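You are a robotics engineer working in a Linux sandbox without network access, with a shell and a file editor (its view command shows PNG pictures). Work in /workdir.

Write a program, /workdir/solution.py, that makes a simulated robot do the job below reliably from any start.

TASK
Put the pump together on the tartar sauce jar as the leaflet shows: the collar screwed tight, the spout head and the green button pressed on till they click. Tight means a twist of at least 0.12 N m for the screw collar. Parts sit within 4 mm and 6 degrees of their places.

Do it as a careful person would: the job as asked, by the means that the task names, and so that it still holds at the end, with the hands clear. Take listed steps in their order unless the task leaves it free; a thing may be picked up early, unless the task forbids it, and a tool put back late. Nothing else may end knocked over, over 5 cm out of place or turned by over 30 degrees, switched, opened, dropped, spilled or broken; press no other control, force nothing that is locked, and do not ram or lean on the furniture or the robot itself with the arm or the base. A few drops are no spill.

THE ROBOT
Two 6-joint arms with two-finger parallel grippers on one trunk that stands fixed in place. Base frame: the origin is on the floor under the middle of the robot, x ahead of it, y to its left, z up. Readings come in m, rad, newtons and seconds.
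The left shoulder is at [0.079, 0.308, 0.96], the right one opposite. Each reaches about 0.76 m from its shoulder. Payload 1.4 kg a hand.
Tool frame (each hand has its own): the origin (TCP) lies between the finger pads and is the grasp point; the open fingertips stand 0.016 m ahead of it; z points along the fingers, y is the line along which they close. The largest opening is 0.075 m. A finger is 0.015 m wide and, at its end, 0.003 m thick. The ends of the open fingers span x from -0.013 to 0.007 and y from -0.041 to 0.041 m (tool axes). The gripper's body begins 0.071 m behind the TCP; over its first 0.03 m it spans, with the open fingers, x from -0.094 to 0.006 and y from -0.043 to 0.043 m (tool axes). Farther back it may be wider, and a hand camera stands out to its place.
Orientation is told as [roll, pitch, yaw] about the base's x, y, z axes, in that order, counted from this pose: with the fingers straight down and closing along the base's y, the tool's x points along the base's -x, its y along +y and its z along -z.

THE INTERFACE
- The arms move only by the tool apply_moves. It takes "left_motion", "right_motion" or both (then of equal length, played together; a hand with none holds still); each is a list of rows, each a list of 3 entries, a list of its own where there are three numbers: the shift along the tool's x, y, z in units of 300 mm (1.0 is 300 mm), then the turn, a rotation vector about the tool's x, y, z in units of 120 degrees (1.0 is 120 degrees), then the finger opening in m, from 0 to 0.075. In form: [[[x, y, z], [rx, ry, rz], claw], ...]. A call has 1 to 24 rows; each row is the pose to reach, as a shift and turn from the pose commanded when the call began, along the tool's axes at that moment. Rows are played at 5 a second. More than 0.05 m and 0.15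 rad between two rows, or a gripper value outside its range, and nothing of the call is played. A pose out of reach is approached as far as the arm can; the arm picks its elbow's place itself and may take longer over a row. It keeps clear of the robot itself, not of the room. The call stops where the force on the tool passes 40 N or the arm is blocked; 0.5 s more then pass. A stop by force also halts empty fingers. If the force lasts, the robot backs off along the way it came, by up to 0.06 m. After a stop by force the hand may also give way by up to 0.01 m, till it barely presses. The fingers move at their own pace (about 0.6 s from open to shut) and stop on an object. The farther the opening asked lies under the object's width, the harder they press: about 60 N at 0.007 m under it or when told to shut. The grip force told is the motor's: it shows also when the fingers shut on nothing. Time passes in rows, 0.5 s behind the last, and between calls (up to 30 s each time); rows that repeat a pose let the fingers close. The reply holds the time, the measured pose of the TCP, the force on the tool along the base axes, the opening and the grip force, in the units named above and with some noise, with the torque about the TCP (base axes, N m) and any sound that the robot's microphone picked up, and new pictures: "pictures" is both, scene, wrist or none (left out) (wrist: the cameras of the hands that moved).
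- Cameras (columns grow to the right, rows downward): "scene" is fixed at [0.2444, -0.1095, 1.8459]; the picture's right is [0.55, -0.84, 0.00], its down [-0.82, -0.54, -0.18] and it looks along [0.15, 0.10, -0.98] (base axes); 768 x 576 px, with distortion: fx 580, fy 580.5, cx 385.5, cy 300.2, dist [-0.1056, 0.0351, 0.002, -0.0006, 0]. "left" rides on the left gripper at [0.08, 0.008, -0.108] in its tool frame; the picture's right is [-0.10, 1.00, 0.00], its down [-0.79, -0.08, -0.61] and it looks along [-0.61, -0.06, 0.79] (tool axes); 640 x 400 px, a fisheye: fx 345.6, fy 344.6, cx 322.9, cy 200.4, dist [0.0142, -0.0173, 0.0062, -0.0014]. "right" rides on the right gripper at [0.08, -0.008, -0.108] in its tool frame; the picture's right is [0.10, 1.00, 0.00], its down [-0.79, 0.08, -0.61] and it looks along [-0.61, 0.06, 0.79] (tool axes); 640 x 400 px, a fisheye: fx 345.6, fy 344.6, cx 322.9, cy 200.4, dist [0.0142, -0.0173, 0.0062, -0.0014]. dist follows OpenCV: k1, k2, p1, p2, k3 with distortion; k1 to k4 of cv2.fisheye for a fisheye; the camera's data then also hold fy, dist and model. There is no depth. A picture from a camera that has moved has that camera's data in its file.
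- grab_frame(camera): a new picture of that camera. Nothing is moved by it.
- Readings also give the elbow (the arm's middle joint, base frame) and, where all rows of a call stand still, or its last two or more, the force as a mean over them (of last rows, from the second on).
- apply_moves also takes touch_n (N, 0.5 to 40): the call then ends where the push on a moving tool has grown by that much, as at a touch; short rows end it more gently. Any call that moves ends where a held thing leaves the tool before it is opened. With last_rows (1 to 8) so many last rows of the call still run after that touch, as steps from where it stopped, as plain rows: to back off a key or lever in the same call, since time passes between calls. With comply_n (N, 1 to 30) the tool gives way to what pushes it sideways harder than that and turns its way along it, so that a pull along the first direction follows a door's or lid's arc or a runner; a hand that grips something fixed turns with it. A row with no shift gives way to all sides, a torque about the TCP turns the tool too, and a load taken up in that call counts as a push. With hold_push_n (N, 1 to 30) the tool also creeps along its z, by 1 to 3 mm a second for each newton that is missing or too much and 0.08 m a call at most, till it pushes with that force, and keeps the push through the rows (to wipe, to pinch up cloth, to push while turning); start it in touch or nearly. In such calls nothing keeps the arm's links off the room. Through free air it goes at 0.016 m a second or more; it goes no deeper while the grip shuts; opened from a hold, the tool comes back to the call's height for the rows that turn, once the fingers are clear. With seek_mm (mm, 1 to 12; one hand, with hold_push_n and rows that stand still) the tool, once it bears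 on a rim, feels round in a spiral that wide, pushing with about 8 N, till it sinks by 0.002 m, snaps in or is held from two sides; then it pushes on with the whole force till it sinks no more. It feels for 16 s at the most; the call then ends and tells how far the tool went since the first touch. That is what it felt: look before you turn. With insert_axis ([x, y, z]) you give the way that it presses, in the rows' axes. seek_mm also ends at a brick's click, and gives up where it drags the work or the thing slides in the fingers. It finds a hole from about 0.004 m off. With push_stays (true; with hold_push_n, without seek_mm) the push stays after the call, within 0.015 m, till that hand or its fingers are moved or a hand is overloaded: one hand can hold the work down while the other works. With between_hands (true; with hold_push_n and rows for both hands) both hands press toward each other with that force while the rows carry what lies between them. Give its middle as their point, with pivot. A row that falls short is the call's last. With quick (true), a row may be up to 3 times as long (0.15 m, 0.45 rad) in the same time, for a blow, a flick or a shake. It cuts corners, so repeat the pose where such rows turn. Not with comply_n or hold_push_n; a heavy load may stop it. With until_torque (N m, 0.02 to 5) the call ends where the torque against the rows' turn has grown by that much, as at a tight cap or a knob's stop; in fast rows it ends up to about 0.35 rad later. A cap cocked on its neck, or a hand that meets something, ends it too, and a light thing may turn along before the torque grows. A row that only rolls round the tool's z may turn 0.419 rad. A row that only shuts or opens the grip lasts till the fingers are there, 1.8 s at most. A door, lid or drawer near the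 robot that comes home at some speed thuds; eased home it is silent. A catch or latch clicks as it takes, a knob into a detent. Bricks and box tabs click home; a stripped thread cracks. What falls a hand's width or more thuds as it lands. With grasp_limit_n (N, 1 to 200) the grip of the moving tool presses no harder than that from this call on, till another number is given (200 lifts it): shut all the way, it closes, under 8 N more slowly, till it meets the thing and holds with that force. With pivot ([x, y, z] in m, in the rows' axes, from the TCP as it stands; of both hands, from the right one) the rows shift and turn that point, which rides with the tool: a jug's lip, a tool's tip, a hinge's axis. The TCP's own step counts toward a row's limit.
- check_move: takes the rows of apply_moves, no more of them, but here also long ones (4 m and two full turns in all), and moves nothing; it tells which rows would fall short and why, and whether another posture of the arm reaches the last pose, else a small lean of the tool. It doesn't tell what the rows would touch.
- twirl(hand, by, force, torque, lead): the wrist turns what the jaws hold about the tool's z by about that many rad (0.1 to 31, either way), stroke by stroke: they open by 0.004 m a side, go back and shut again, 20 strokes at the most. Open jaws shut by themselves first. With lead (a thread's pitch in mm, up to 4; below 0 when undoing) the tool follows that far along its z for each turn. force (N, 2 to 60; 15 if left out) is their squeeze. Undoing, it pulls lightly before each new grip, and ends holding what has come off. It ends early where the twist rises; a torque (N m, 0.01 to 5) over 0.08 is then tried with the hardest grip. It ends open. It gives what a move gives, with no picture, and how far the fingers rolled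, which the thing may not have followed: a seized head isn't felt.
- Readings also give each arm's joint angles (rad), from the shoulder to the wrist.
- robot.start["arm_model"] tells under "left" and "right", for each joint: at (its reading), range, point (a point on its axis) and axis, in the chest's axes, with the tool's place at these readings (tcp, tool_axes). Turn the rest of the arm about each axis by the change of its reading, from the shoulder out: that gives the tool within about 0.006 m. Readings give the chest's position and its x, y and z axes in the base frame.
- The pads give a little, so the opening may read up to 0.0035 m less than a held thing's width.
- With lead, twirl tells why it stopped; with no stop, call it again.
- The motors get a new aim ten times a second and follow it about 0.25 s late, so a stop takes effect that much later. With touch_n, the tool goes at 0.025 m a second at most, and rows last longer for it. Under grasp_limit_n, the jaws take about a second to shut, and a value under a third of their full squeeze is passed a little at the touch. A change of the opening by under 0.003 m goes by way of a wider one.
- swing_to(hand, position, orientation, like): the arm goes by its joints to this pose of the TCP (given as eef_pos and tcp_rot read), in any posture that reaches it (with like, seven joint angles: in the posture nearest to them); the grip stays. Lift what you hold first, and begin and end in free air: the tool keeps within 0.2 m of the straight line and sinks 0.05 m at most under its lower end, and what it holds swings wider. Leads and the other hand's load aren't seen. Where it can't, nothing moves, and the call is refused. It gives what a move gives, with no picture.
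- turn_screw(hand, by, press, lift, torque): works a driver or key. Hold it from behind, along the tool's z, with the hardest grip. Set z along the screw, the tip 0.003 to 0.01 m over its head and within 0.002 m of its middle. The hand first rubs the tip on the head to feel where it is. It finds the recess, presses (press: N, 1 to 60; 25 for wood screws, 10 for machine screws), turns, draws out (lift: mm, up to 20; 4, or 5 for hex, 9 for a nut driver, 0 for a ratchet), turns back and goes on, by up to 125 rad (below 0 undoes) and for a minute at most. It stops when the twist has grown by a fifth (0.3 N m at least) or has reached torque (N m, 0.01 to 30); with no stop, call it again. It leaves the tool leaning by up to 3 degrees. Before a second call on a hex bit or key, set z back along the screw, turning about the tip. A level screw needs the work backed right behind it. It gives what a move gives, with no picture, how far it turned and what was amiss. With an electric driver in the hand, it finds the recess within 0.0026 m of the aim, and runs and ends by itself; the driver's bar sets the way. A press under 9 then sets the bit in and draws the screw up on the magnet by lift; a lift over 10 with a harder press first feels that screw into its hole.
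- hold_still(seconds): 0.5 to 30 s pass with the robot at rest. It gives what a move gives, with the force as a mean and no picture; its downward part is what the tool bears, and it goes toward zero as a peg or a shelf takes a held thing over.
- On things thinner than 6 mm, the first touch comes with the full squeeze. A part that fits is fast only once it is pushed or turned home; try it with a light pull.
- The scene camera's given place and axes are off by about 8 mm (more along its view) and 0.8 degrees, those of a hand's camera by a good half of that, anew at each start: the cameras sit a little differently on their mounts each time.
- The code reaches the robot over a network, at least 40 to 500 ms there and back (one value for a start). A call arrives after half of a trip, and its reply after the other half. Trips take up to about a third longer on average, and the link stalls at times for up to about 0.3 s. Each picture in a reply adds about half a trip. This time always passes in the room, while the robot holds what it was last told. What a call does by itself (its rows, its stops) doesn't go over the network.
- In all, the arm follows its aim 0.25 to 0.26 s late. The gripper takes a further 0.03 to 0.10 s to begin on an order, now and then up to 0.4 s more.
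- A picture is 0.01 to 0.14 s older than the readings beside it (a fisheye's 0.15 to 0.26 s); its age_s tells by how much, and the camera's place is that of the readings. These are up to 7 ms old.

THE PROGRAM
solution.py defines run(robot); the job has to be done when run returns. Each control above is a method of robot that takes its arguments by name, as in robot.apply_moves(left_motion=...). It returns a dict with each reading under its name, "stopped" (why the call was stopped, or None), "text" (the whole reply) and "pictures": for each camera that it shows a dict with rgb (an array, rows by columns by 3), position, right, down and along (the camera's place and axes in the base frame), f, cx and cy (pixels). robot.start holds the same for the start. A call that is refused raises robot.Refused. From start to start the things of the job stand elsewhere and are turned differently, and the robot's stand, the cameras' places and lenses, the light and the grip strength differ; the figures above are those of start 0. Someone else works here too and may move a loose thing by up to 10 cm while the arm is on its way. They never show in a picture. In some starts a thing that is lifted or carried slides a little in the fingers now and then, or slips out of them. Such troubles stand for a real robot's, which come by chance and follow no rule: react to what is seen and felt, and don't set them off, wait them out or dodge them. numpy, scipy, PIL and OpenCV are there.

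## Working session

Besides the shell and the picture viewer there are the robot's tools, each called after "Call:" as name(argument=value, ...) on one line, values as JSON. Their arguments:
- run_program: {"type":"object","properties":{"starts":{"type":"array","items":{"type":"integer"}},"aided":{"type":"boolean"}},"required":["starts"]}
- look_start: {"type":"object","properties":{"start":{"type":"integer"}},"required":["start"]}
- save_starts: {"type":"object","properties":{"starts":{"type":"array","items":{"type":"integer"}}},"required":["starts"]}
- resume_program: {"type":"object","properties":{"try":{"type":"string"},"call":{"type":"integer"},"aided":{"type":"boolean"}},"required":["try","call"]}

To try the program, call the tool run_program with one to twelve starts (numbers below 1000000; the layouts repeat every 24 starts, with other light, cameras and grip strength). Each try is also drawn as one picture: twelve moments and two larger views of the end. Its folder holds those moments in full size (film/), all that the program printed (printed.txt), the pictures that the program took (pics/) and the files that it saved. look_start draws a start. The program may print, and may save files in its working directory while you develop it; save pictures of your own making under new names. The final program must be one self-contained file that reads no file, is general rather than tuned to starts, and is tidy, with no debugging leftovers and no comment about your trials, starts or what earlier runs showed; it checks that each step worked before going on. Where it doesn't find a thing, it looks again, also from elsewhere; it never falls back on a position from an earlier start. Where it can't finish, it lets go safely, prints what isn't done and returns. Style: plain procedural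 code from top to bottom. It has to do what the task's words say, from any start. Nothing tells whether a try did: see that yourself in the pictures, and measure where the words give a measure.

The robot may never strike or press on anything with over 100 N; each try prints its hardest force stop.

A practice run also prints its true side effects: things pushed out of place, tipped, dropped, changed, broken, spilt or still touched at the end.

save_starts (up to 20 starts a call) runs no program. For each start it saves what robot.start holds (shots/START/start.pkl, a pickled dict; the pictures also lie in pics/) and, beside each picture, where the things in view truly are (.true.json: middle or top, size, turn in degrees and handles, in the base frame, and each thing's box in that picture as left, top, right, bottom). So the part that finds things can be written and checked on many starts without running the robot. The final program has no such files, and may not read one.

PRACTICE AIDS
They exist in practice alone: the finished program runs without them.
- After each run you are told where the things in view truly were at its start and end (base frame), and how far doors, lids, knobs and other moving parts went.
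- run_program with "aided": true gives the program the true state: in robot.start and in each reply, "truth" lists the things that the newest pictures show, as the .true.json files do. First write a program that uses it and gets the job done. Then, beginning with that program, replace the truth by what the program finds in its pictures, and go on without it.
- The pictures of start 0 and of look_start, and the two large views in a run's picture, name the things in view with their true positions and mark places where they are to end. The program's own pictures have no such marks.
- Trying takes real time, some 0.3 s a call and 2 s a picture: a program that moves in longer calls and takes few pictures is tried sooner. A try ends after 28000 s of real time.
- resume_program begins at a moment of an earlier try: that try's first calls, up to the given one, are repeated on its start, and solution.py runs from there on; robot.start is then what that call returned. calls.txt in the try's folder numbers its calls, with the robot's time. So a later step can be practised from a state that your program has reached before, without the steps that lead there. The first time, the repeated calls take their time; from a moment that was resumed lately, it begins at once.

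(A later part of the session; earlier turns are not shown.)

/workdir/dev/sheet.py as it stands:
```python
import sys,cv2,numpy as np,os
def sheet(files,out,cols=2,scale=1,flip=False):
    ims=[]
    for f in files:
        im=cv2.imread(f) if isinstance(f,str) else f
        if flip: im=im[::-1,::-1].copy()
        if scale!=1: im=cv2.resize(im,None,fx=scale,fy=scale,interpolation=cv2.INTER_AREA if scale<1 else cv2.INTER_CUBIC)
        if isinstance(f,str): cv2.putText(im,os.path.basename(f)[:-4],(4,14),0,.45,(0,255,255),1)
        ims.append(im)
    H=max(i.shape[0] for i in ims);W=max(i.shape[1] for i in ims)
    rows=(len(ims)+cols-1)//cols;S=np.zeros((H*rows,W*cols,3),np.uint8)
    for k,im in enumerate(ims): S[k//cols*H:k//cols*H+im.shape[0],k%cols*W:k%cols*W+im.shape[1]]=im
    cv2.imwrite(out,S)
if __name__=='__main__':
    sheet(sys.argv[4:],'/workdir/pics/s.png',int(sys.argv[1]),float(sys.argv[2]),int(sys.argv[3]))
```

View /workdir/runs/035_start213/film.png

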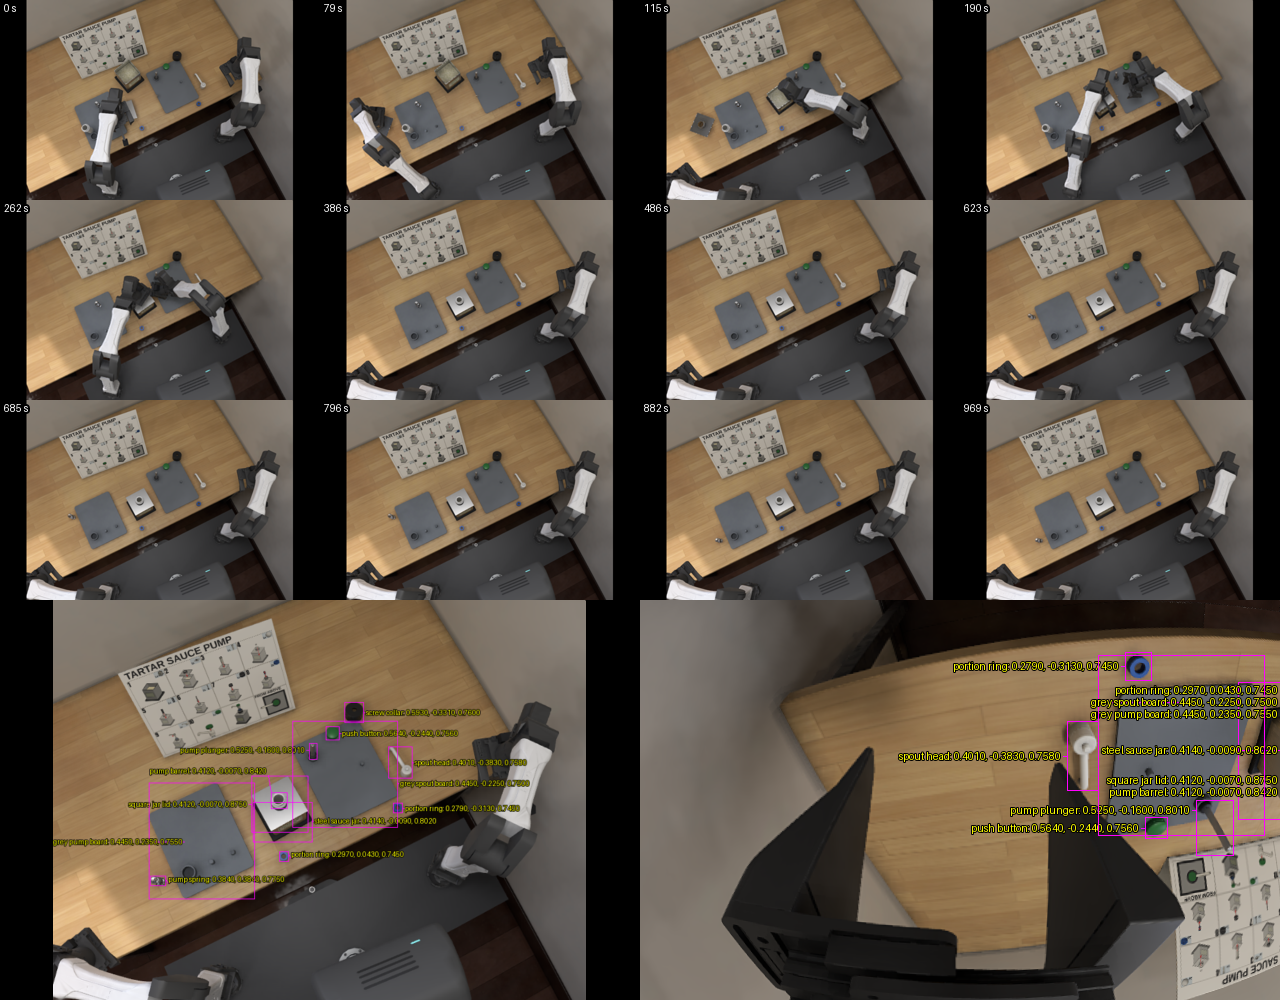

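```bash
cd /workdir/runs; python3 - <<'E'
import sys; sys.path.insert(0,'/workdir/dev')
from sheet import sheet
P=lambda s,n:f'/workdir/runs/035_start{s}/pics/{n}.png'
sheet([P(210,n) for n in ('021_left','041_left','054_left','054_right','066_left','066_right')],'/workdir/pics/a.png',2,1,True)
sheet([P(214,n) for n in ('021_right','039_right','061_left','061_right','070_left','070_right')],'/workdir/pics/b.png',2,1,True)
sheet([P(213,n) for n in ('038_right','069_right','145_right','147_right','167_right','169_right')],'/workdir/pics/c.png',2,1,True)
E
cat ../src/65_jar.py; sed -n 135,160p 035_start213/calls.txt | tr '\n' ';'
```

```text
# ---------------------------------------------------------------- bringing the jar within reach

PRINTED = .02


def label_side(world):
    """Which of the jar's sides bears the label; sides that haven't shown yet are looked at."""
    jar = named(world, "jar")
    for tries in range(9):
        prints = np.array([np.median(seen) if seen else np.nan for seen in jar["print"]])
        unseen = np.flatnonzero(np.isnan(prints))
        if (prints > PRINTED).any() or not len(unseen):
            return np.nanargmax(prints)
        if len(unseen) == 1:
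            return unseen[0]
        outward = yaw_of(jar["pose"][1]) + (unseen[tries // 2 % len(unseen)] - 1) * np.pi / 2
        arm = list(world["arms"].values())[tries % 2]
        park(world, other_arm(world, arm))
        if watch(world, arm, spot(jar["pose"], .07) + heading(outward) * .06, outward + np.pi, slopes=(.6, .4, .8), distances=(.18, .22, .28)):
            read_label(world, look(world, arm))
    raise Setback("the jar's label can't be seen")


def outline(jar, positions):
    """Points round the jar's foot, with the jar at each of the positions."""
    return positions[..., None, :] + (SHAPES["jar"][0]["points"][:48] + UP * .004) @ jar["pose"][1].T


def in_the_way(jar, goals, things, margin):
    """For each goal, which of the things the jar would come too near to on its way there."""
    ways = np.linspace(jar["pose"][0], goals, 9, axis=1)
    gone, found = norm(ways - jar["pose"][0]), []
    for thing in things:
        far = np.min([distance([thing], outline(jar, ways) * [1, 1, 0] + UP * height, within=.04) for height in (TABLE + .004, middle_of(thing)[2])], (0, 3))
        inside = distance([dict(jar, pose=(np.zeros(3), jar["pose"][1]))], middle_of(thing) - ways) < 0
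        found.append((inside | (far < np.minimum(far[:, :1] - .002 + .12 * gone, margin))).any(1))
    return np.array(found).T


def pump_ghost(jar, position, until):
    """The pump as it will be, with the jar at the position, when a part's turn has come; its spout may point to any side."""
    kinds = [kind for kind in PARTS[:PARTS.index(until)] if kind not in DROP_IN]
    return [dict(jar, pose=(position, jar["pose"][1]))] + [
        dict(kind=kind, pose=(position + UP * MOUNTS[kind][3], jar["pose"][1] @ turn(UP * side * np.pi / 2)))
        for kind in kinds for side in range(4 if kind == "spout" else 1)]


def hemmed_in(world, jar, goal):
    """The parts that are better taken away before the pump stands at goal, and the cost of those that then stay hard to take."""
    fixed, parts, cost = [thing for thing in lying(world, jar) if thing["kind"] not in GRIPS], [], 0
    for thing in [thing for thing in loose_parts(world) if norm(thing["pose"][0] - goal) < .19]:
        later = pick_costs(world, thing, fixed + pump_ghost(jar, goal, thing["kind"])).min()
        if later > 2.8:
            now = pick_costs(world, thing, fixed + [jar]).min()
            parts += [thing] * int(now < later - 1)
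            cost += min(now + 1, later, 20) - 2.8 if min(now + 1, later) > 2.8 else 0
    return parts, cost


def spout_cost(world, jar, goal):
    """How awkward it would be to press the spout on with the jar at goal."""
    seat = goal + UP * MOUNTS["spout"][3], jar["pose"][1] @ turn(UP * label_side(world) * np.pi / 2)
    things = [thing for thing in world["things"] if thing["kind"] == "leaflet"] + pump_ghost(jar, goal, "spout")
    return min((place_costs(arm, "spout", seat, .036, things) + grip_costs("spout")).min() for arm in world["arms"].values())


def jar_goal(world, jar):
    """The place between the boards that is best for working on the jar, counting the parts that have to make way, and those parts."""
    goals = np.vstack([jar["pose"][0], GRID[24:70:3, 100:200:3].reshape(-1, 3)])
    near, far = np.sort([norm(goals[:, :2] - arm["points"][0][:2]) for arm in world["arms"].values()], 0)
    cost = 60 * np.maximum(near - JAR_REACH, 0) + 20 * np.maximum(far - .52, 0) + 3 * norm(goals - goals[0]) + (norm(goals - goals[0]) > 0)
    cost[1:] += 200 * np.maximum(-inland(world, outline(jar, goals[1:])).min(-1), 0)
    goals, cost = goals[np.argsort(cost)[:250]], np.sort(cost)[:250]
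    things = [thing for thing in lying(world, jar) if thing["kind"] != "leaflet"]
    weights = np.array([20 if "board" in thing["kind"] else 1.2 if thing["kind"] in ("ball", "spring", "lid") else .7 for thing in things])
    blocking = in_the_way(jar, goals, things, .012)
    cost += (.9 * blocking + .1 * in_the_way(jar, goals, things, .025)) @ weights
    best = np.inf, None, None
    for _ in range(20):
        k = cost.argmin()
        if cost[k] >= best[0]:
            break
        hemmed, extra = hemmed_in(world, jar, goals[k])
        moved = blocking[k] | [any(thing is other for other in hemmed) for thing in things]
        total = cost[k] + extra + (moved & ~blocking[k]) @ weights + np.clip(spout_cost(world, jar, goals[k]) - 2.2, 0, 20)
        note("  goal", goals[k], cost[k], total, [thing["kind"] for thing in hemmed])  #DBG
        if total < best[0]:
            best = total, goals[k], [thing for thing, must in zip(things, moved) if must and thing["kind"] in GRIPS]
        cost[(norm(goals - goals[k]) < .02) & (norm(goals - jar["pose"][0]) > 0) | (np.arange(len(cost)) == k)] = np.inf
    note("jar goal", best[1], "from", jar["pose"][0], best[0], *np.sort([norm(best[1][:2] - arm["points"][0][:2]) for arm in world["arms"].values()]))  #DBG
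    return best[1:]


def clear_way(world, jar, goal, parts):
    """Stands the parts elsewhere, and those that lean on the jar, the easiest first."""
    ghosts = [dict(jar, pose=(position, jar["pose"][1])) for position in np.linspace(jar["pose"][0], goal, 4)[1:3]]
    parts = [thing for thing in loose_parts(world) if any(thing is other for other in parts)
             or lean_of(thing["pose"][1]) > .4 and distance([jar], edges(thing, UP)[0]).min() < .004]
    while parts:
        thing = parts.pop(np.argmin([pick_costs(world, thing, lying(world, thing)).min() for thing in parts]))
        if not move_away(world, thing, ghosts + pump_ghost(jar, goal, thing["kind"])) and in_the_way(jar, goal[None], [thing], .006).any():
            raise NoWay(f"the {thing['kind']} can't be taken out of the jar's way")


def wall_grips():
    """The tool's poses in the jar's own frame at which it pinches the middle of a wall, above the sauce."""
    yaw, tilt, side = (a.ravel() for a in np.meshgrid(np.arange(4) * np.pi / 2, np.radians([10, 20, 30, 38, 46, 54, 61]), [-1, 1]))
    axes = tool_axes(yaw, tilt)
    return heading(yaw + side * np.pi / 2) * .0505 + UP * (.105 + .006 * np.cos(tilt) + .007 * np.sin(tilt))[:, None] - axes @ PINCH, axes


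def drag(world, jar, goal):
    """Draws the jar over the table by one of its walls."""
    arms, things, grips = list(world["arms"].values()), lying(world, jar), wall_grips()
    costs = 0
    for position in np.linspace(jar["pose"][0], goal, 3):
        poses, around = compose((position, jar["pose"][1]), grips), things + [dict(jar, pose=(position - UP * .03, jar["pose"][1]))]
        costs += np.array([np.maximum(ease(arm, poses, (0,), .03, around), ease(arm, raised(approach(jar, poses), -.03), (.03,), .03, around)) for arm in arms])
    if not np.isfinite(costs.min()):
        raise NoWay("the jar is out of reach")
    index, k = np.unravel_index(costs.argmin(), costs.shape)
    arm = arms[index]
    note("DRAG", arm["name"], k, costs.min(1), jar["pose"][0], goal)  #DBG
    park(world, other_arm(world, arm))
    reach_for(world, arm, jar, (grips[0][k], grips[1][k]), .03)
    set_fingers(world, arm, 0, grasp_limit_n=60)
    start = tool_pose(arm)
    grasp, end, pull = compose(invert(start), jar["pose"]), start[0] + goal - jar["pose"][0], np.zeros(6)
    for _ in range(20):
        rest = end - tool_pose(arm)[0]
        if norm(rest[:2]) < .008:
            break
        step = rest * min(1, .03 / norm(rest))
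        q = solve(arm, (tool_pose(arm)[0] + step * [1, 1, 0] + rest * UP, start[1]), arm["q"])[0]
        stopped = command(world, {arm["name"]: list(np.linspace(arm["aim"], q + pull, 5)[1:])})["stopped"]
        pull = .9 * (arm["aim"] - arm["q"])
        note("  drag", rest * 1e3, pose_error(tool_pose(arm), (end, start[1])) * 1e3, "F", arm["force"], arm["gap"])  #DBG
        if stopped or norm(arm["force"][:2]) > 28:
            break
    command(world, {arm["name"]: list(np.linspace(arm["aim"], arm["q"], 4)[1:])})
    position, axes = compose(tool_pose(arm), grasp)
    jar["pose"] = np.r_[position[:2], TABLE], turn(yaw_of(axes) * UP)
    set_fingers(world, arm, .03)
    go_straight(world, arm, approach(jar, tool_pose(arm)), .008, free=False)
    sight(world, arm, jar, freedom(.005, .005, .0003, .001, .001, .06))
    if jar["score"] < LEAST_SCORE:
        lose(jar, "the jar isn't where it was drawn to")


def bring_jar(world):
    """Has the jar stand free where both arms can work on it."""
    for _ in range(3):
        jar = locate(world, "jar")
        goal, parts = jar_goal(world, jar)
        clear_way(world, jar, goal, parts)
        if norm(goal - jar["pose"][0]) < .015:
            return
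        drag(world, jar, goal)

135 288.0 s apply_moves;136 293.4 s apply_moves;137 294.4 s apply_moves;138 299.2 s apply_moves;139 300.2 s apply_moves;140 304.8 s apply_moves;141 305.1 s grab_frame;142 309.3 s apply_moves;143 310.3 s apply_moves;144 315.2 s apply_moves;145 316.1 s apply_moves;146 319.9 s apply_moves;147 325.5 s apply_moves;148 327.5 s apply_moves;149 328.4 s apply_moves;150 331.0 s apply_moves;151 331.9 s apply_moves;152 337.8 s apply_moves;153 339.4 s apply_moves;154 339.6 s grab_frame;155 344.5 s apply_moves;156 345.4 s apply_moves;157 350.3 s apply_moves;158 351.2 s apply_moves;159 356.1 s apply_moves;160 356.3 s grab_frame;
```

View /workdir/pics/a.png

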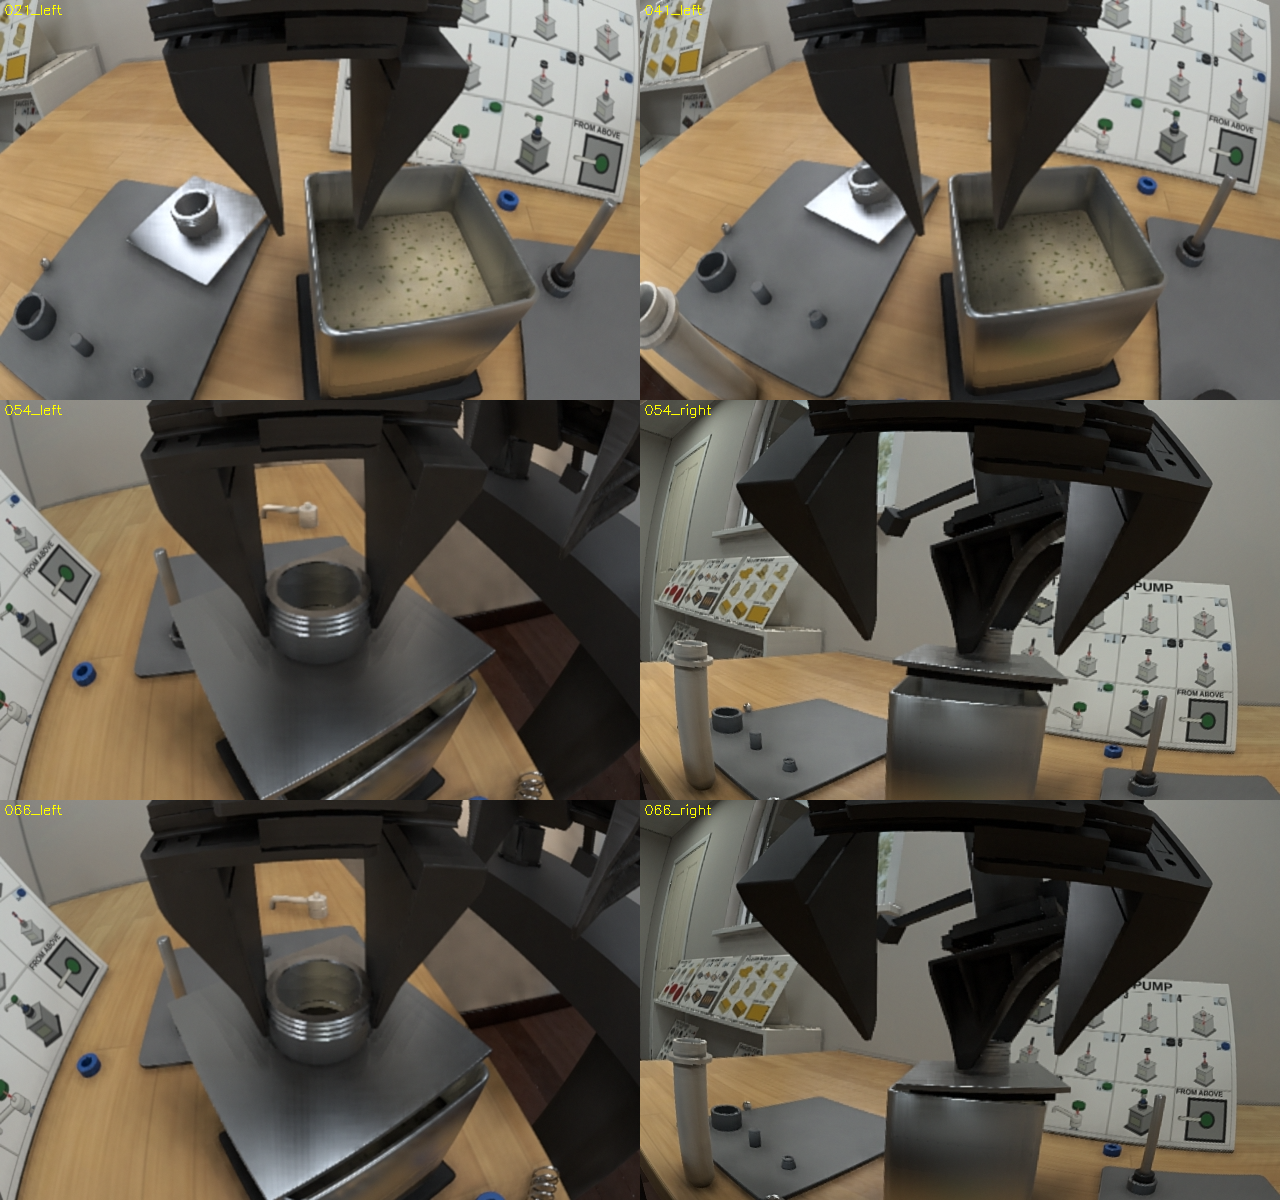

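View /workdir/pics/b.png

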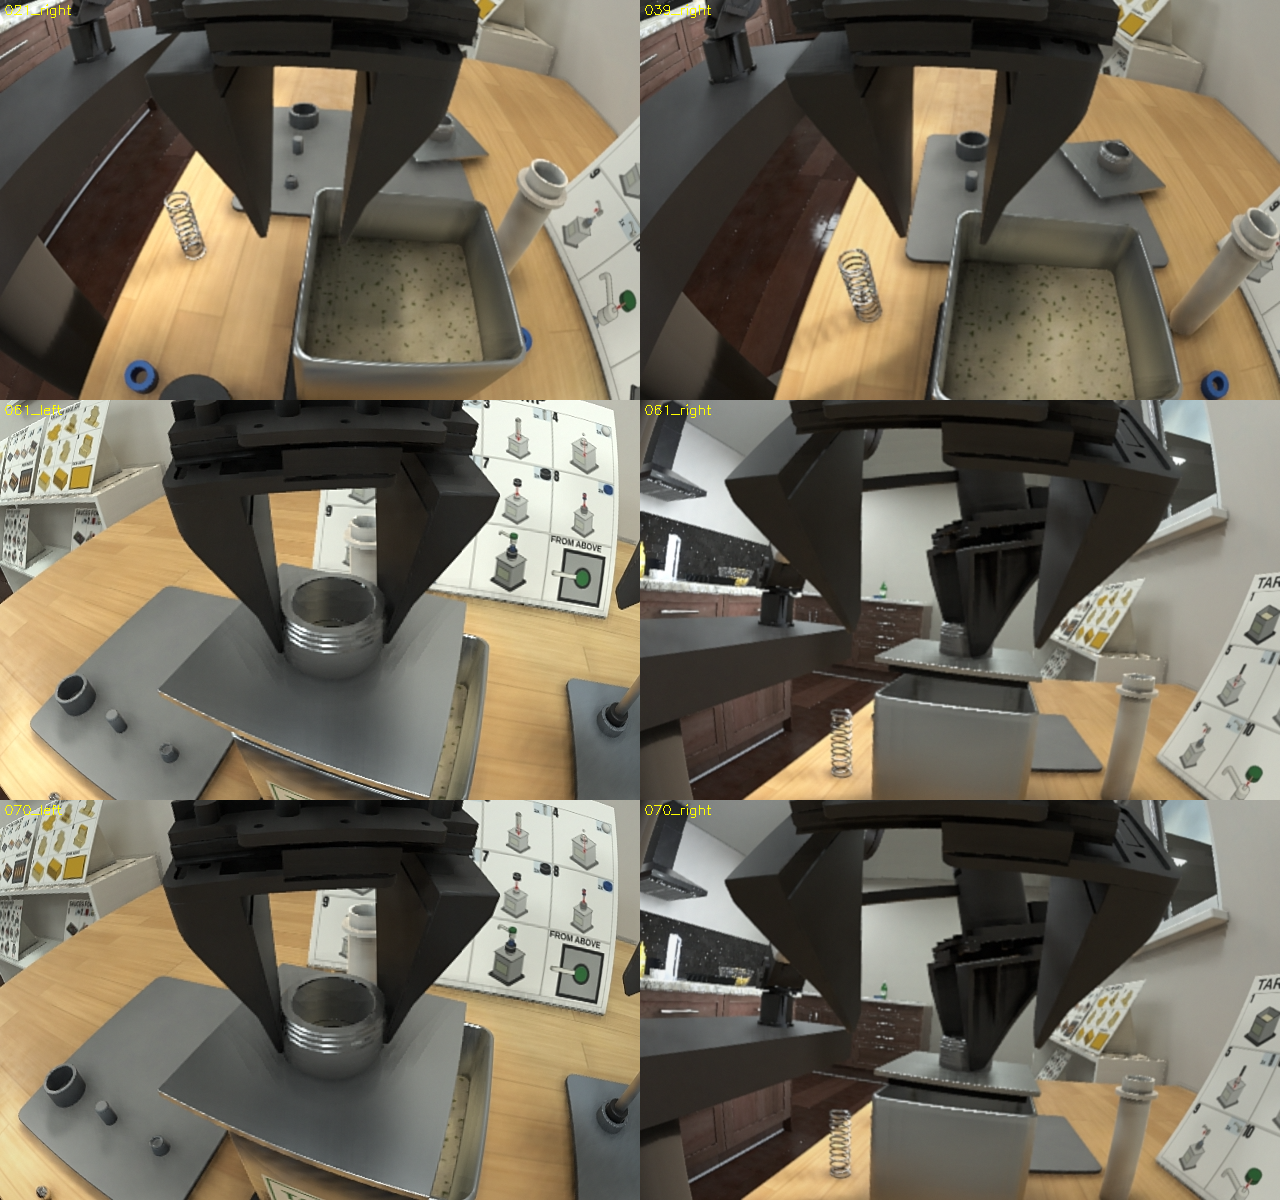

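View /workdir/pics/c.png

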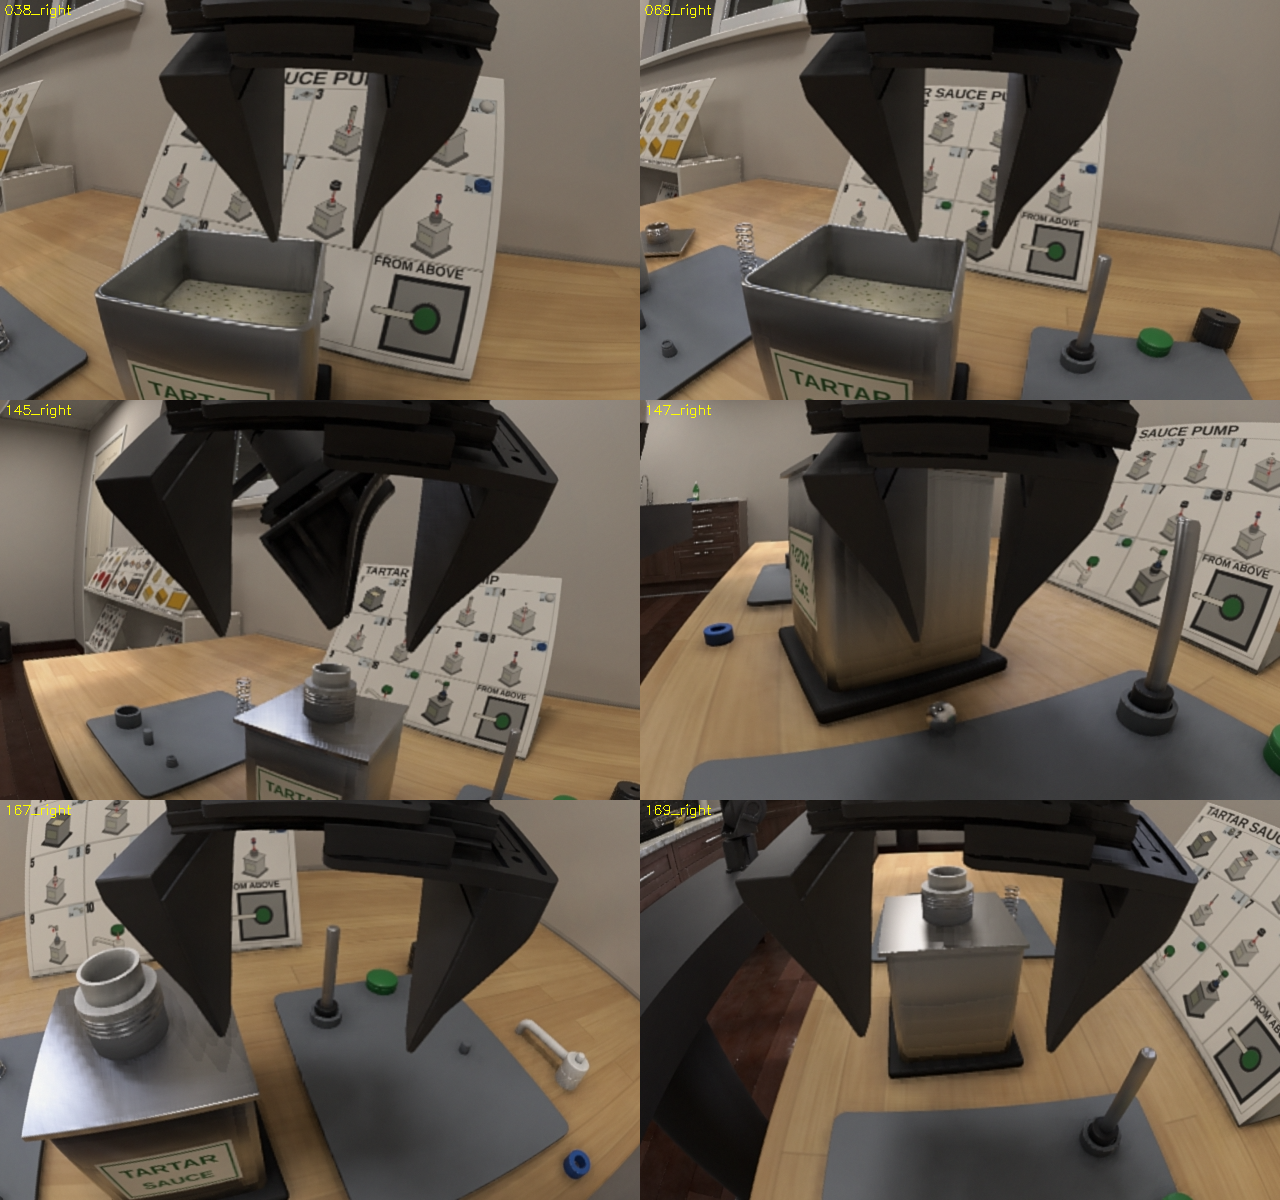

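Call:
save_starts(starts=[210,213,214])

```text
shots/210: start.pkl, pics/000_scene.true.json, pics/000_right.true.json, pics/000_left.true.json
shots/213: start.pkl, pics/000_scene.true.json, pics/000_right.true.json, pics/000_left.true.json
shots/214: start.pkl, pics/000_scene.true.json, pics/000_right.true.json, pics/000_left.true.json
```

```bash
cd /workdir; cat src/40_move.py; grep -n "^def " src/20_arm.py src/30_cam.py; grep -n "^def new_view" -A22 src/30_cam.py; grep -n "^def register" -A50 src/30_cam.py
```

```text
# ---------------------------------------------------------------- moving among things

def skin(part, spacing, radius):
    """Balls (x, y, z, radius) that cover one of the hand's blocks."""
    corners = part["corners"].reshape(2, 2, 2, 3)
    counts = [int(norm(np.diff(corners, axis=k)).max() / spacing) + 2 for k in range(3)]
    grid = np.einsum("ai,bj,ck,ijkd->abcd", *(np.linspace([1, 0], [0, 1], count) for count in counts), corners)
    outside = np.ones(counts, bool)
    outside[1:-1, 1:-1, 1:-1] = False
    return np.c_[grid[outside], np.full(outside.sum(), radius)]


FINGER_SKINS = [np.vstack([skin(parts[0], .01, 0), skin(parts[1], .016, .001), skin(parts[2], .02, .003)]) for parts in FINGER_BLOCKS]
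HAND_SKIN = np.vstack([skin(HAND_BLOCKS[0], .02, .005), skin(HAND_BLOCKS[1], .03, .01), np.linspace([-.01, 0, -.135, .018], [.088, 0, -.116, .026], 6)])
BODY_FRONT, BODY_TOP = .16, .84


def arm_balls(arm, q, gap, load=None):
    """Middles and radii of balls that cover the arm at joint angles q, with the thing that it carries."""
    balls = [HAND_SKIN] + [balls + [0, side * gap / 2, 0, 0] for side, balls in zip((-1, 1), FINGER_SKINS)]
    if load:
        balls.append(np.pad(edges(dict(load, pose=load["grasp"]), np.array([1.0, 0, 0]))[0], ((0, 0), (0, 1))))
    balls, (position, axes), joints = np.vstack(balls), true_pose(arm, q), chain(arm, q)[2]
    links = np.concatenate([np.linspace(joints[..., j, :], joints[..., j + 1, :], count, axis=-2) for j, count in ((1, 5), (2, 6), (3, 3))], -2)
    radii = np.r_[balls[:, 3], np.full(links.shape[-2], .055)] * (1 - .12 * arm["daring"])
    return np.concatenate([position[..., None, :] + balls[:, :3] @ back(axes), links], -2), radii


def distance(things, points, sideways=0.0, within=.06):
    """How far points are from the things, as far as that is within the limit; sideways widens the things."""
    flat = points.reshape(-1, 3).astype(np.float32)
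    far = np.full(len(flat), within, np.float32)
    for thing in things:
        parts, (position, axes) = SHAPES[thing["kind"]], thing["pose"]
        size = max(norm(part["middle"] - parts[0]["middle"]) + part["size"] for part in parts) + within
        offsets = flat - (position + axes @ parts[0]["middle"]).astype(np.float32)
        near = np.flatnonzero(np.einsum("ij,ij->i", offsets, offsets) < size ** 2)
        for part in parts if len(near) else []:
            origin, turned = compose(thing["pose"], part["pose"])
            local = (flat[near] - origin) @ turned
            out = np.hypot(*np.maximum(np.abs(local[:, :2]) - part["half"][:2], 0).T) - part["radius"] - sideways
            over = np.maximum(part["low"] - local[:, 2], local[:, 2] - part["high"])
            far[near] = np.minimum(far[near], np.where((out > 0) & (over > 0), np.hypot(out, over), np.maximum(out, over)))
    return far.reshape(points.shape[:-1])


def room(things, balls, others=None, table=TABLE):
    """How much room balls have to the table, to the robot's body, to the things and to other balls."""
    points, radii = balls
    body = np.hypot(np.maximum(points[..., 0] - BODY_FRONT, 0), np.maximum(points[..., 2] - BODY_TOP, 0)) - .028
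    far = np.minimum(np.minimum(points[..., 2] - table, body), distance(things, points, .002, .09))
    some = (np.arange(len(radii)) % 3 == 0) | (radii > .015)
    for group in (others[1] > others[1].max() - .02, others[1] <= others[1].max() - .02) if others else ():
        apart, nearest = cKDTree(others[0][..., group, :].reshape(-1, 3)).query(points[..., some, :], distance_upper_bound=.2)
        far[..., some] = np.minimum(far[..., some], apart - others[1][group][nearest % group.sum()] - .015)
    return (far - radii).min(-1)


def other_arm(world, arm):
    return world["arms"]["right" if arm["side"] > 0 else "left"]


def present_balls(arm):
    return arm_balls(arm, arm["q"], arm["gap"], arm["held"])


def lying(world, *but):
    """The known things that no hand holds."""
    held = [arm["held"] for arm in world["arms"].values()]
    return [thing for thing in world["things"] if not any(thing is other for other in held + list(but))]


def named(world, kind):
    return next(thing for thing in world["things"] if thing["kind"] == kind)


def forget(world, *things):
    world["things"] = [thing for thing in world["things"] if not any(thing is other for other in things)]


def lose(thing, words):
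    thing["lost"] = True
    raise Setback(words)


def check_hold(arm):
    """Raises a setback if what the hand carried has left its fingers."""
    if arm["held"] and arm["gap"] < arm["held"]["least gap"]:
        thing, arm["held"] = arm["held"], None
        lose(thing, f"the {thing['kind']} slipped out of the fingers")


def go_along(world, arm, path, free=True, **options):
    reply = follow(world, {arm["name"]: path + path[-1:]}, free, **options)
    check_hold(arm)
    if reply["stopped"] and free:
        raise Setback(f"the {arm['name']} arm was stopped: {reply['stopped']}")
    return reply


def go_straight(world, arm, goal, step=.012, free=True, **options):
    return go_along(world, arm, tool_line(arm, goal, step), free, **options)


def dip(world, arm, drop):
    """Lowers the hand by the shoulder alone, so that friction keeps the other joints where they are."""
    step = np.eye(6)[1] * -drop / chain(arm, arm["q"])[1][2, 1]
    return go_along(world, arm, list(np.linspace(arm["q"], arm["q"] + step, int(abs(drop) / .004) + 2)[1:]), free=False)


def find_way(world, arm, goal):
    """The shortest of some ways to the joint angles that keeps clear of everything, and the room that it has to spare."""
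    things, others, gap = lying(world), present_balls(other_arm(world, arm)), max(arm["gap"], arm["opening"])
    ends, picker = np.array([arm["q"], goal]), np.random.default_rng(1)
    end_room, end_places = room(things, arm_balls(arm, ends, gap, arm["held"]), others), true_pose(arm, ends)[0]
    vias = []
    for q, outward in zip(ends, heading(-arm["side"] * ends[:, 0])):
        shifts = np.array([rise * UP - draw * outward for rise, draw in ((.05, 0), (.1, .03), (.16, .07), (.02, .08), (.08, .16), (.22, .15))])
        position, axes = true_pose(arm, q)
        high = np.array([q[0], -.1, 1.5, .9, 1.57, q[5]])
        vias.append([q, *solve(arm, (position + shifts, axes), q)[0], (q + high) / 2, high])
    ways = [np.array([ends[0], first, second, ends[1]]) for first in vias[0] for second in vias[1]]
    ways.sort(key=lambda way: np.abs(np.diff(way, axis=0) * [1.5, 1.5, 1.2, .7, .6, .4]).max(1).sum() + .1 * np.diff(way, axis=0).any(1).sum())
    lowest, highest = arm["range"][:, 0] + .07, arm["range"][:, 1] - .07
    lowest[2], best = LEAST_ELBOW + .25, (-np.inf, None)
    for count in range(len(ways) + 60):
        way = ways[count] if count < len(ways) else best[1] + picker.normal(size=(4, 6)) * [[0], [.15], [.15], [0]]
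        way[1:3] = np.clip(way[1:3], np.minimum(lowest, ends.min(0)), np.maximum(highest, ends.max(0)))
        path = [q for first, second in zip(way, way[1:]) if (first != second).any() for q in joint_line(arm, first, second)] or [goal]
        steps = np.vstack([path, (np.array(path[1:] + path[-1:]) + path) / 2])
        away = norm(true_pose(arm, steps)[0][:, None] - end_places)
        need = np.minimum((end_room - .002 + .2 * away).min(1), .025)
        spare = (room(things, arm_balls(arm, steps, gap, arm["held"]), others) - need).min()
        best = max(best, (spare, way, path), key=lambda found: found[0])
        if spare >= 0:
            break
    note("travel", arm["name"], count, "spare", best[0], "ends", end_room * 1e3, "rows", len(best[2]))  #DBG
    return best[2], best[0]


def regain(world, arm):
    """Makes the commanded pose known again, where a stop or the end of the arm's reach has left it in doubt."""
    if arm["astray"] and arm["q"][2] > LEAST_ELBOW + .2:
        note("REGAIN", arm["name"], (arm["aim"] - arm["q"]) * 1e3)  #DBG
        with suppress(world["robot"].Refused):
            swing(world, arm, arm["q"])


def travel(world, arm, goal, then=None):
    """Takes the arm to the joint angles. Where it is to go on to those of then, the other arm makes way if need be."""
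    other = other_arm(world, arm)
    regain(world, arm)
    if then is not None and (room([], arm_balls(arm, np.array([goal, then]), WIDE, arm["held"]), present_balls(other), -np.inf) < .025 + world["elbow room"]).any():
        park(world, other)
    path, spare = find_way(world, arm, goal)
    if (spare < 0 or world["elbow room"]) and then is not None and not parked(other):
        park(world, other)
        path, spare = find_way(world, arm, goal)
    if spare < -.012:
        raise NoWay(f"no free way for the {arm['name']} arm")
    arm["fix"] = SAME
    go_along(world, arm, path)
    arm["astray"] |= np.abs(arm["aim"] - arm["q"]).max() > .06
    if arm["astray"]:
        regain(world, arm)
        go_along(world, arm, joint_line(arm, arm["q"], goal))


def rest_angles(arm):
    return solve(arm, (np.array([.2, .5 * arm["side"], 1.0]), tool_axes(.3 * arm["side"], .1)))[0]


def parked(arm):
    return np.abs(arm["q"] - rest_angles(arm)).max() < .1


def park(world, arm):
    if not parked(arm):
        travel(world, arm, rest_angles(arm))


def strain(q):
    """How awkward postures are: near full stretch or near the ends of the wrist's travel."""
    near_ends = [(.95 - q[..., 2]) / .4, (.72 - q[..., 2]) / .1, (q[..., 2] - 2.45) / .1, (np.abs(q[..., 3]) - 1.3) / .2,
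                 (np.abs(q[..., 5]) - 1.6) / .3, (np.abs(q[..., 5]) - 1.87) / .05, (np.abs(q[..., 0]) - .8) / .3]
    return sum(np.maximum(excess, 0) ** 2 for excess in near_ends) + (q[..., 4] - 1.57) ** 2 + .5 * (np.abs(q[..., 5]) - .9) ** 2


def ease(arm, poses, rises, gap, things, others=None):
    """What it costs the arm to bring the tool down to each of the poses through the rises; infinite where it can't."""
    position, axes = poses[0].reshape(-1, 3), poses[1].reshape(-1, 3, 3)
    cost, left, q = np.zeros(len(position)), np.flatnonzero(axes[:, 2, 2] < .2), None
    for rise in rises:
        if len(left):
            q, reached = solve(arm, (position[left] + rise * UP, axes[left]), q)
            left, q = left[reached], q[reached]
        if len(left):
            free = room(things, arm_balls(arm, q, gap), others)
            cost[left] = np.maximum(cost[left], strain(q) + (np.maximum(min(rise * .7, .015) - free, 0) / .006) ** 2)
            left, q = left[free > -.0005], q[free > -.0005]
    cost[np.setdiff1d(np.arange(len(cost)), left)] = np.inf
    return cost.reshape(poses[0].shape[:-1])


def look(world, *arms):
    """Placed views from the cameras of these arms, which stand still for it."""
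    for _ in range(3):
        before = [tool_pose(arm)[0] for arm in arms]
        pictures = command(world, {arm["name"]: [arm["aim"]] for arm in arms}, pictures="wrist")["pictures"]
        if max(norm(tool_pose(arm)[0] - was) for arm, was in zip(arms, before)) < .005:
            break
        note("  RESTLESS", [norm(tool_pose(arm)[0] - was) for arm, was in zip(arms, before)])  #DBG
    for arm in arms:
        check_hold(arm)
    views = [new_view(world, arm["name"], pictures[arm["name"]]) for arm in arms]
    expected = [expected_pose(world, view) for view in views]  #DBG
    register(world, views, .015)
    for view, was in zip(views, expected):  #DBG
        view["truth"] = world["reply"].get("truth")  #DBG
        world.setdefault("shots", []).append(view)  #DBG
        note("  look", view["name"], len(world["shots"]) - 1, "ties", view["ties"], pose_error(view["pose"], was) * 1e3, "t", view["t"])  #DBG
    return views


def look_down(world):
    """A placed view from the scene camera."""
    view = new_view(world, "scene", world["robot"].grab_frame(camera="scene")["pictures"]["scene"])
    register(world, [view], .015)
    world.setdefault("shots", []).append(view)  #DBG
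    return view


def adopt(world, views):
    """Takes the cameras' places in fitted views for where the hands truly are."""
    for view in views:
        arm = world["arms"][view["name"]]
        arm["fix"] = compose(arm["fix"], compose(invert(tool_pose(arm)), compose(view["pose"], invert(arm["camera"]))))


def watch(world, arm, target, facing=None, drop=.0, slopes=(.2, .35, .5, .7, .95), distances=(.21, .24, .28, .34, .41)):
    """Brings the arm's camera to look at a point, toward the heading facing or else across the other camera's line of sight.

    It leaves the other hand room to go down by drop.
    """
    azimuth, slope, far = (a.ravel() for a in np.meshgrid(np.arange(-2.4, 2.41, .2), slopes, distances))
    lines, other = heading(azimuth) * np.cos(slope)[:, None] - UP * np.sin(slope)[:, None], other_arm(world, arm)
    axes = tool_axes(azimuth, 1.15 - slope)
    poses, cost = (target - lines * far[:, None] - axes @ arm["camera"][0], axes), 8 * far + np.abs(slope - slopes[0])
    points, radii = present_balls(other)
    cost -= .4 * (norm(poses[0] - tool_pose(arm)[0]) < .02)
    if facing is None:
        cost += 3 * (heading(azimuth) @ unit((target - compose(tool_pose(other), other["camera"])[0]) * [1, 1, 0])) ** 2
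    else:
        cost -= 4 * np.cos(azimuth - facing)
    cost += ease(arm, raised(poses, -.02), [.02], WIDE, lying(world), (np.stack([points, points - UP * drop / 2, points - UP * drop]), radii + .028 + world["elbow room"]))
    blockers = placed(thing_solids([thing for thing in lying(world) if distance([thing], target) > .02]))
    for k in np.argsort(cost)[:min(30, np.isfinite(cost).sum())]:
        if not hidden(target - lines[k] * far[k], target[None], blockers)[0]:
            note("watch", arm["name"], azimuth[k], slope[k], far[k], cost[k])  #DBG
            arm["opening"] = WIDE
            if norm(poses[0][k] - tool_pose(arm)[0]) > .02 or arm["gap"] < WIDE - .005:
                travel(world, arm, solve(arm, (poses[0][k], poses[1][k]))[0])
            return True
    return False

src/20_arm.py:21:def new_arm(start, name):
src/20_arm.py:35:def chain(arm, q):
src/20_arm.py:49:def weight_arms(arm, q):
src/20_arm.py:56:def bend(arm, q, play=0.0):
src/20_arm.py:62:def tool_seat(arm):
src/20_arm.py:67:def true_pose(arm, q, play=0.0):
src/20_arm.py:72:def tool_pose(arm):
src/20_arm.py:76:def angles_for(arm, goal, q, margin=0.0):
src/20_arm.py:95:def solve(arm, goal, q=None):
src/20_arm.py:108:def take_readings(world, reply):
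src/20_arm.py:125:def swing(world, arm, q):
src/20_arm.py:135:def row_count(arm, start, end, shift, angle):
src/20_arm.py:142:def short_rows(arm, aims):
src/20_arm.py:149:def command(world, aims, **options):
src/20_arm.py:183:def lead(arm, path):
src/20_arm.py:194:def follow(world, paths, free=True, **options):
src/20_arm.py:207:def joint_line(arm, start, end):
src/20_arm.py:214:def tool_line(arm, goal, step=.012):
src/20_arm.py:222:def point_jacobian(arm, point):
src/20_arm.py:229:def misfit(error, within):
src/20_arm.py:234:def settle(world, arm, goal, point, within, tries=8):
src/30_cam.py:7:def project(view, points, pose=None):
src/30_cam.py:27:def sample(image, pixels):
src/30_cam.py:35:def paint_block(mask, view, corners):
src/30_cam.py:42:def fit_fingers(arm, views):
src/30_cam.py:73:def new_view(world, name, picture):
src/30_cam.py:87:def expected_pose(world, view):
src/30_cam.py:94:def mask_robot(world, view):
src/30_cam.py:117:def find_grain(view):
src/30_cam.py:150:def ground(view, which=slice(None)):
src/30_cam.py:160:def match_grain(view, places, looks, reach):
src/30_cam.py:178:def error_slopes(arm, view):
src/30_cam.py:187:def register(world, views, reach):
src/30_cam.py:252:def look_round(world):
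src/30_cam.py:270:def new_world(robot):
73:def new_view(world, name, picture):
74-    view = dict(picture, name=name)
75-    if name == "scene":
76-        axes = np.array([picture["right"], picture["down"], picture["along"]]).T
77-        view["pose"] = view["given"] = np.array(picture["position"]), turn(turn_vector(axes))
78-    else:
79-        arm = world["arms"][name]
80-        view.update(q=arm["q"], play=arm["play"], gap=arm["gap"])
81-    view["arms"] = {key: (arm["q"], arm["gap"]) for key, arm in world["arms"].items()}
82-    view["aim"] = world["arms"].get(name, {}).get("aim")  #DBG
83-    view["t"] = world["reply"]["t"]  #DBG
84-    return view
85-
86-
87-def expected_pose(world, view):
88-    if view["name"] == "scene":
89-        return view["given"]
90-    arm = world["arms"][view["name"]]
91-    return compose(true_pose(arm, view["q"], view["play"]), arm["camera"])
92-
93-
94-def mask_robot(world, view):
95-    """Notes what the robot itself hides in the view: its hands as solids, and as masks the pixels that are "clear"
187:def register(world, views, reach):
188-    """Places the views by the table's grain, and refines the errors of the arms with them."""
189-    for view in views:
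190-        view["pose"] = expected_pose(world, view)
191-        mask_robot(world, view)
192-        find_grain(view)
193-    ties = []
194-    for i, view in enumerate(views):
195-        ties.append((i, None, *match_grain(view, world["marks"], world["looks"], reach * (4 if view["name"] == "scene" else 1))))
196-        if not len(world["marks"]):
197-            ties += [(i, k, *match_grain(view, ground(views[k])[0], views[k]["looks"], reach)) for k in range(i)]
198-    ties = [tie for tie in ties if len(tie[2])]
199-    arms, size, first = list(world["arms"].values()), len(ERROR_GUESS), 6 * len(views)
200-    known = np.concatenate([arm["errors"] for arm in arms])
201-    for slack in (20, 10, 5, 2, 1, 1, 1)[0 if reach > .02 else 2:]:
202-        matrix, pull = np.zeros((first + 2 * size,) * 2), np.zeros(first + 2 * size)
203-
204-        def add(columns, slopes, misses, weights):
205-            matrix[np.ix_(columns, columns)] += slopes.T * weights @ slopes
206-            pull[columns] += slopes.T * weights @ misses
207-
208-        for i, k, own, other in ties:
209-            places, slopes, spread = ground(views[i], own)
210-            columns = np.arange(6) + 6 * i
211-            if k is None:
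212-                misses = world["marks"][other] - places
213-            else:
214-                other_places, other_slopes, other_spread = ground(views[k], other)
215-                misses, spread = other_places - places, np.hypot(spread, other_spread)
216-                slopes, columns = np.concatenate([slopes, -other_slopes], -1), np.r_[columns, np.arange(6) + 6 * k]
217-            weights = min(1, 60 / len(own)) / (spread ** 2 + (norm(misses) / slack) ** 2)
218-            add(columns, slopes.reshape(-1, len(columns)), misses.ravel(), np.repeat(weights, 2))
219-        for i, view in enumerate(views):
220-            misses, columns = pose_error(expected_pose(world, view), view["pose"]), np.arange(6) + 6 * i
221-            if view["name"] == "scene":
222-                add(columns, np.eye(6), misses, np.array([.012] * 3 + [.012] * 3) ** -2)
223-                continue
224-            index = list(world["arms"]).index(view["name"])
225-            add(np.r_[columns, first + index * size + np.arange(size)], np.hstack([np.eye(6), -error_slopes(arms[index], view)]),
226-                misses, np.array([.0005] * 3 + [.002] * 3) ** -2)
227-        matrix[first:, first:] += world["sureness"]
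228-        pull[first:] += world["sureness"] @ (known - np.concatenate([arm["errors"] for arm in arms]))
229-        step = np.linalg.solve(matrix, pull)
230-        for i, view in enumerate(views):
231-            view["pose"] = nudge(view["pose"], step[6 * i:6 * i + 6])
232-        for index, arm in enumerate(arms):
233-            arm["errors"] = arm["errors"] + step[first + index * size:first + (index + 1) * size]
234-    world["sureness"] = np.linalg.inv(np.linalg.inv(matrix)[first:, first:])
235-    for i, view in enumerate(views):
236-        view["ties"] = sum(len(tie[2]) for tie in ties if i in tie[:2])
237-        mask_robot(world, view)
```

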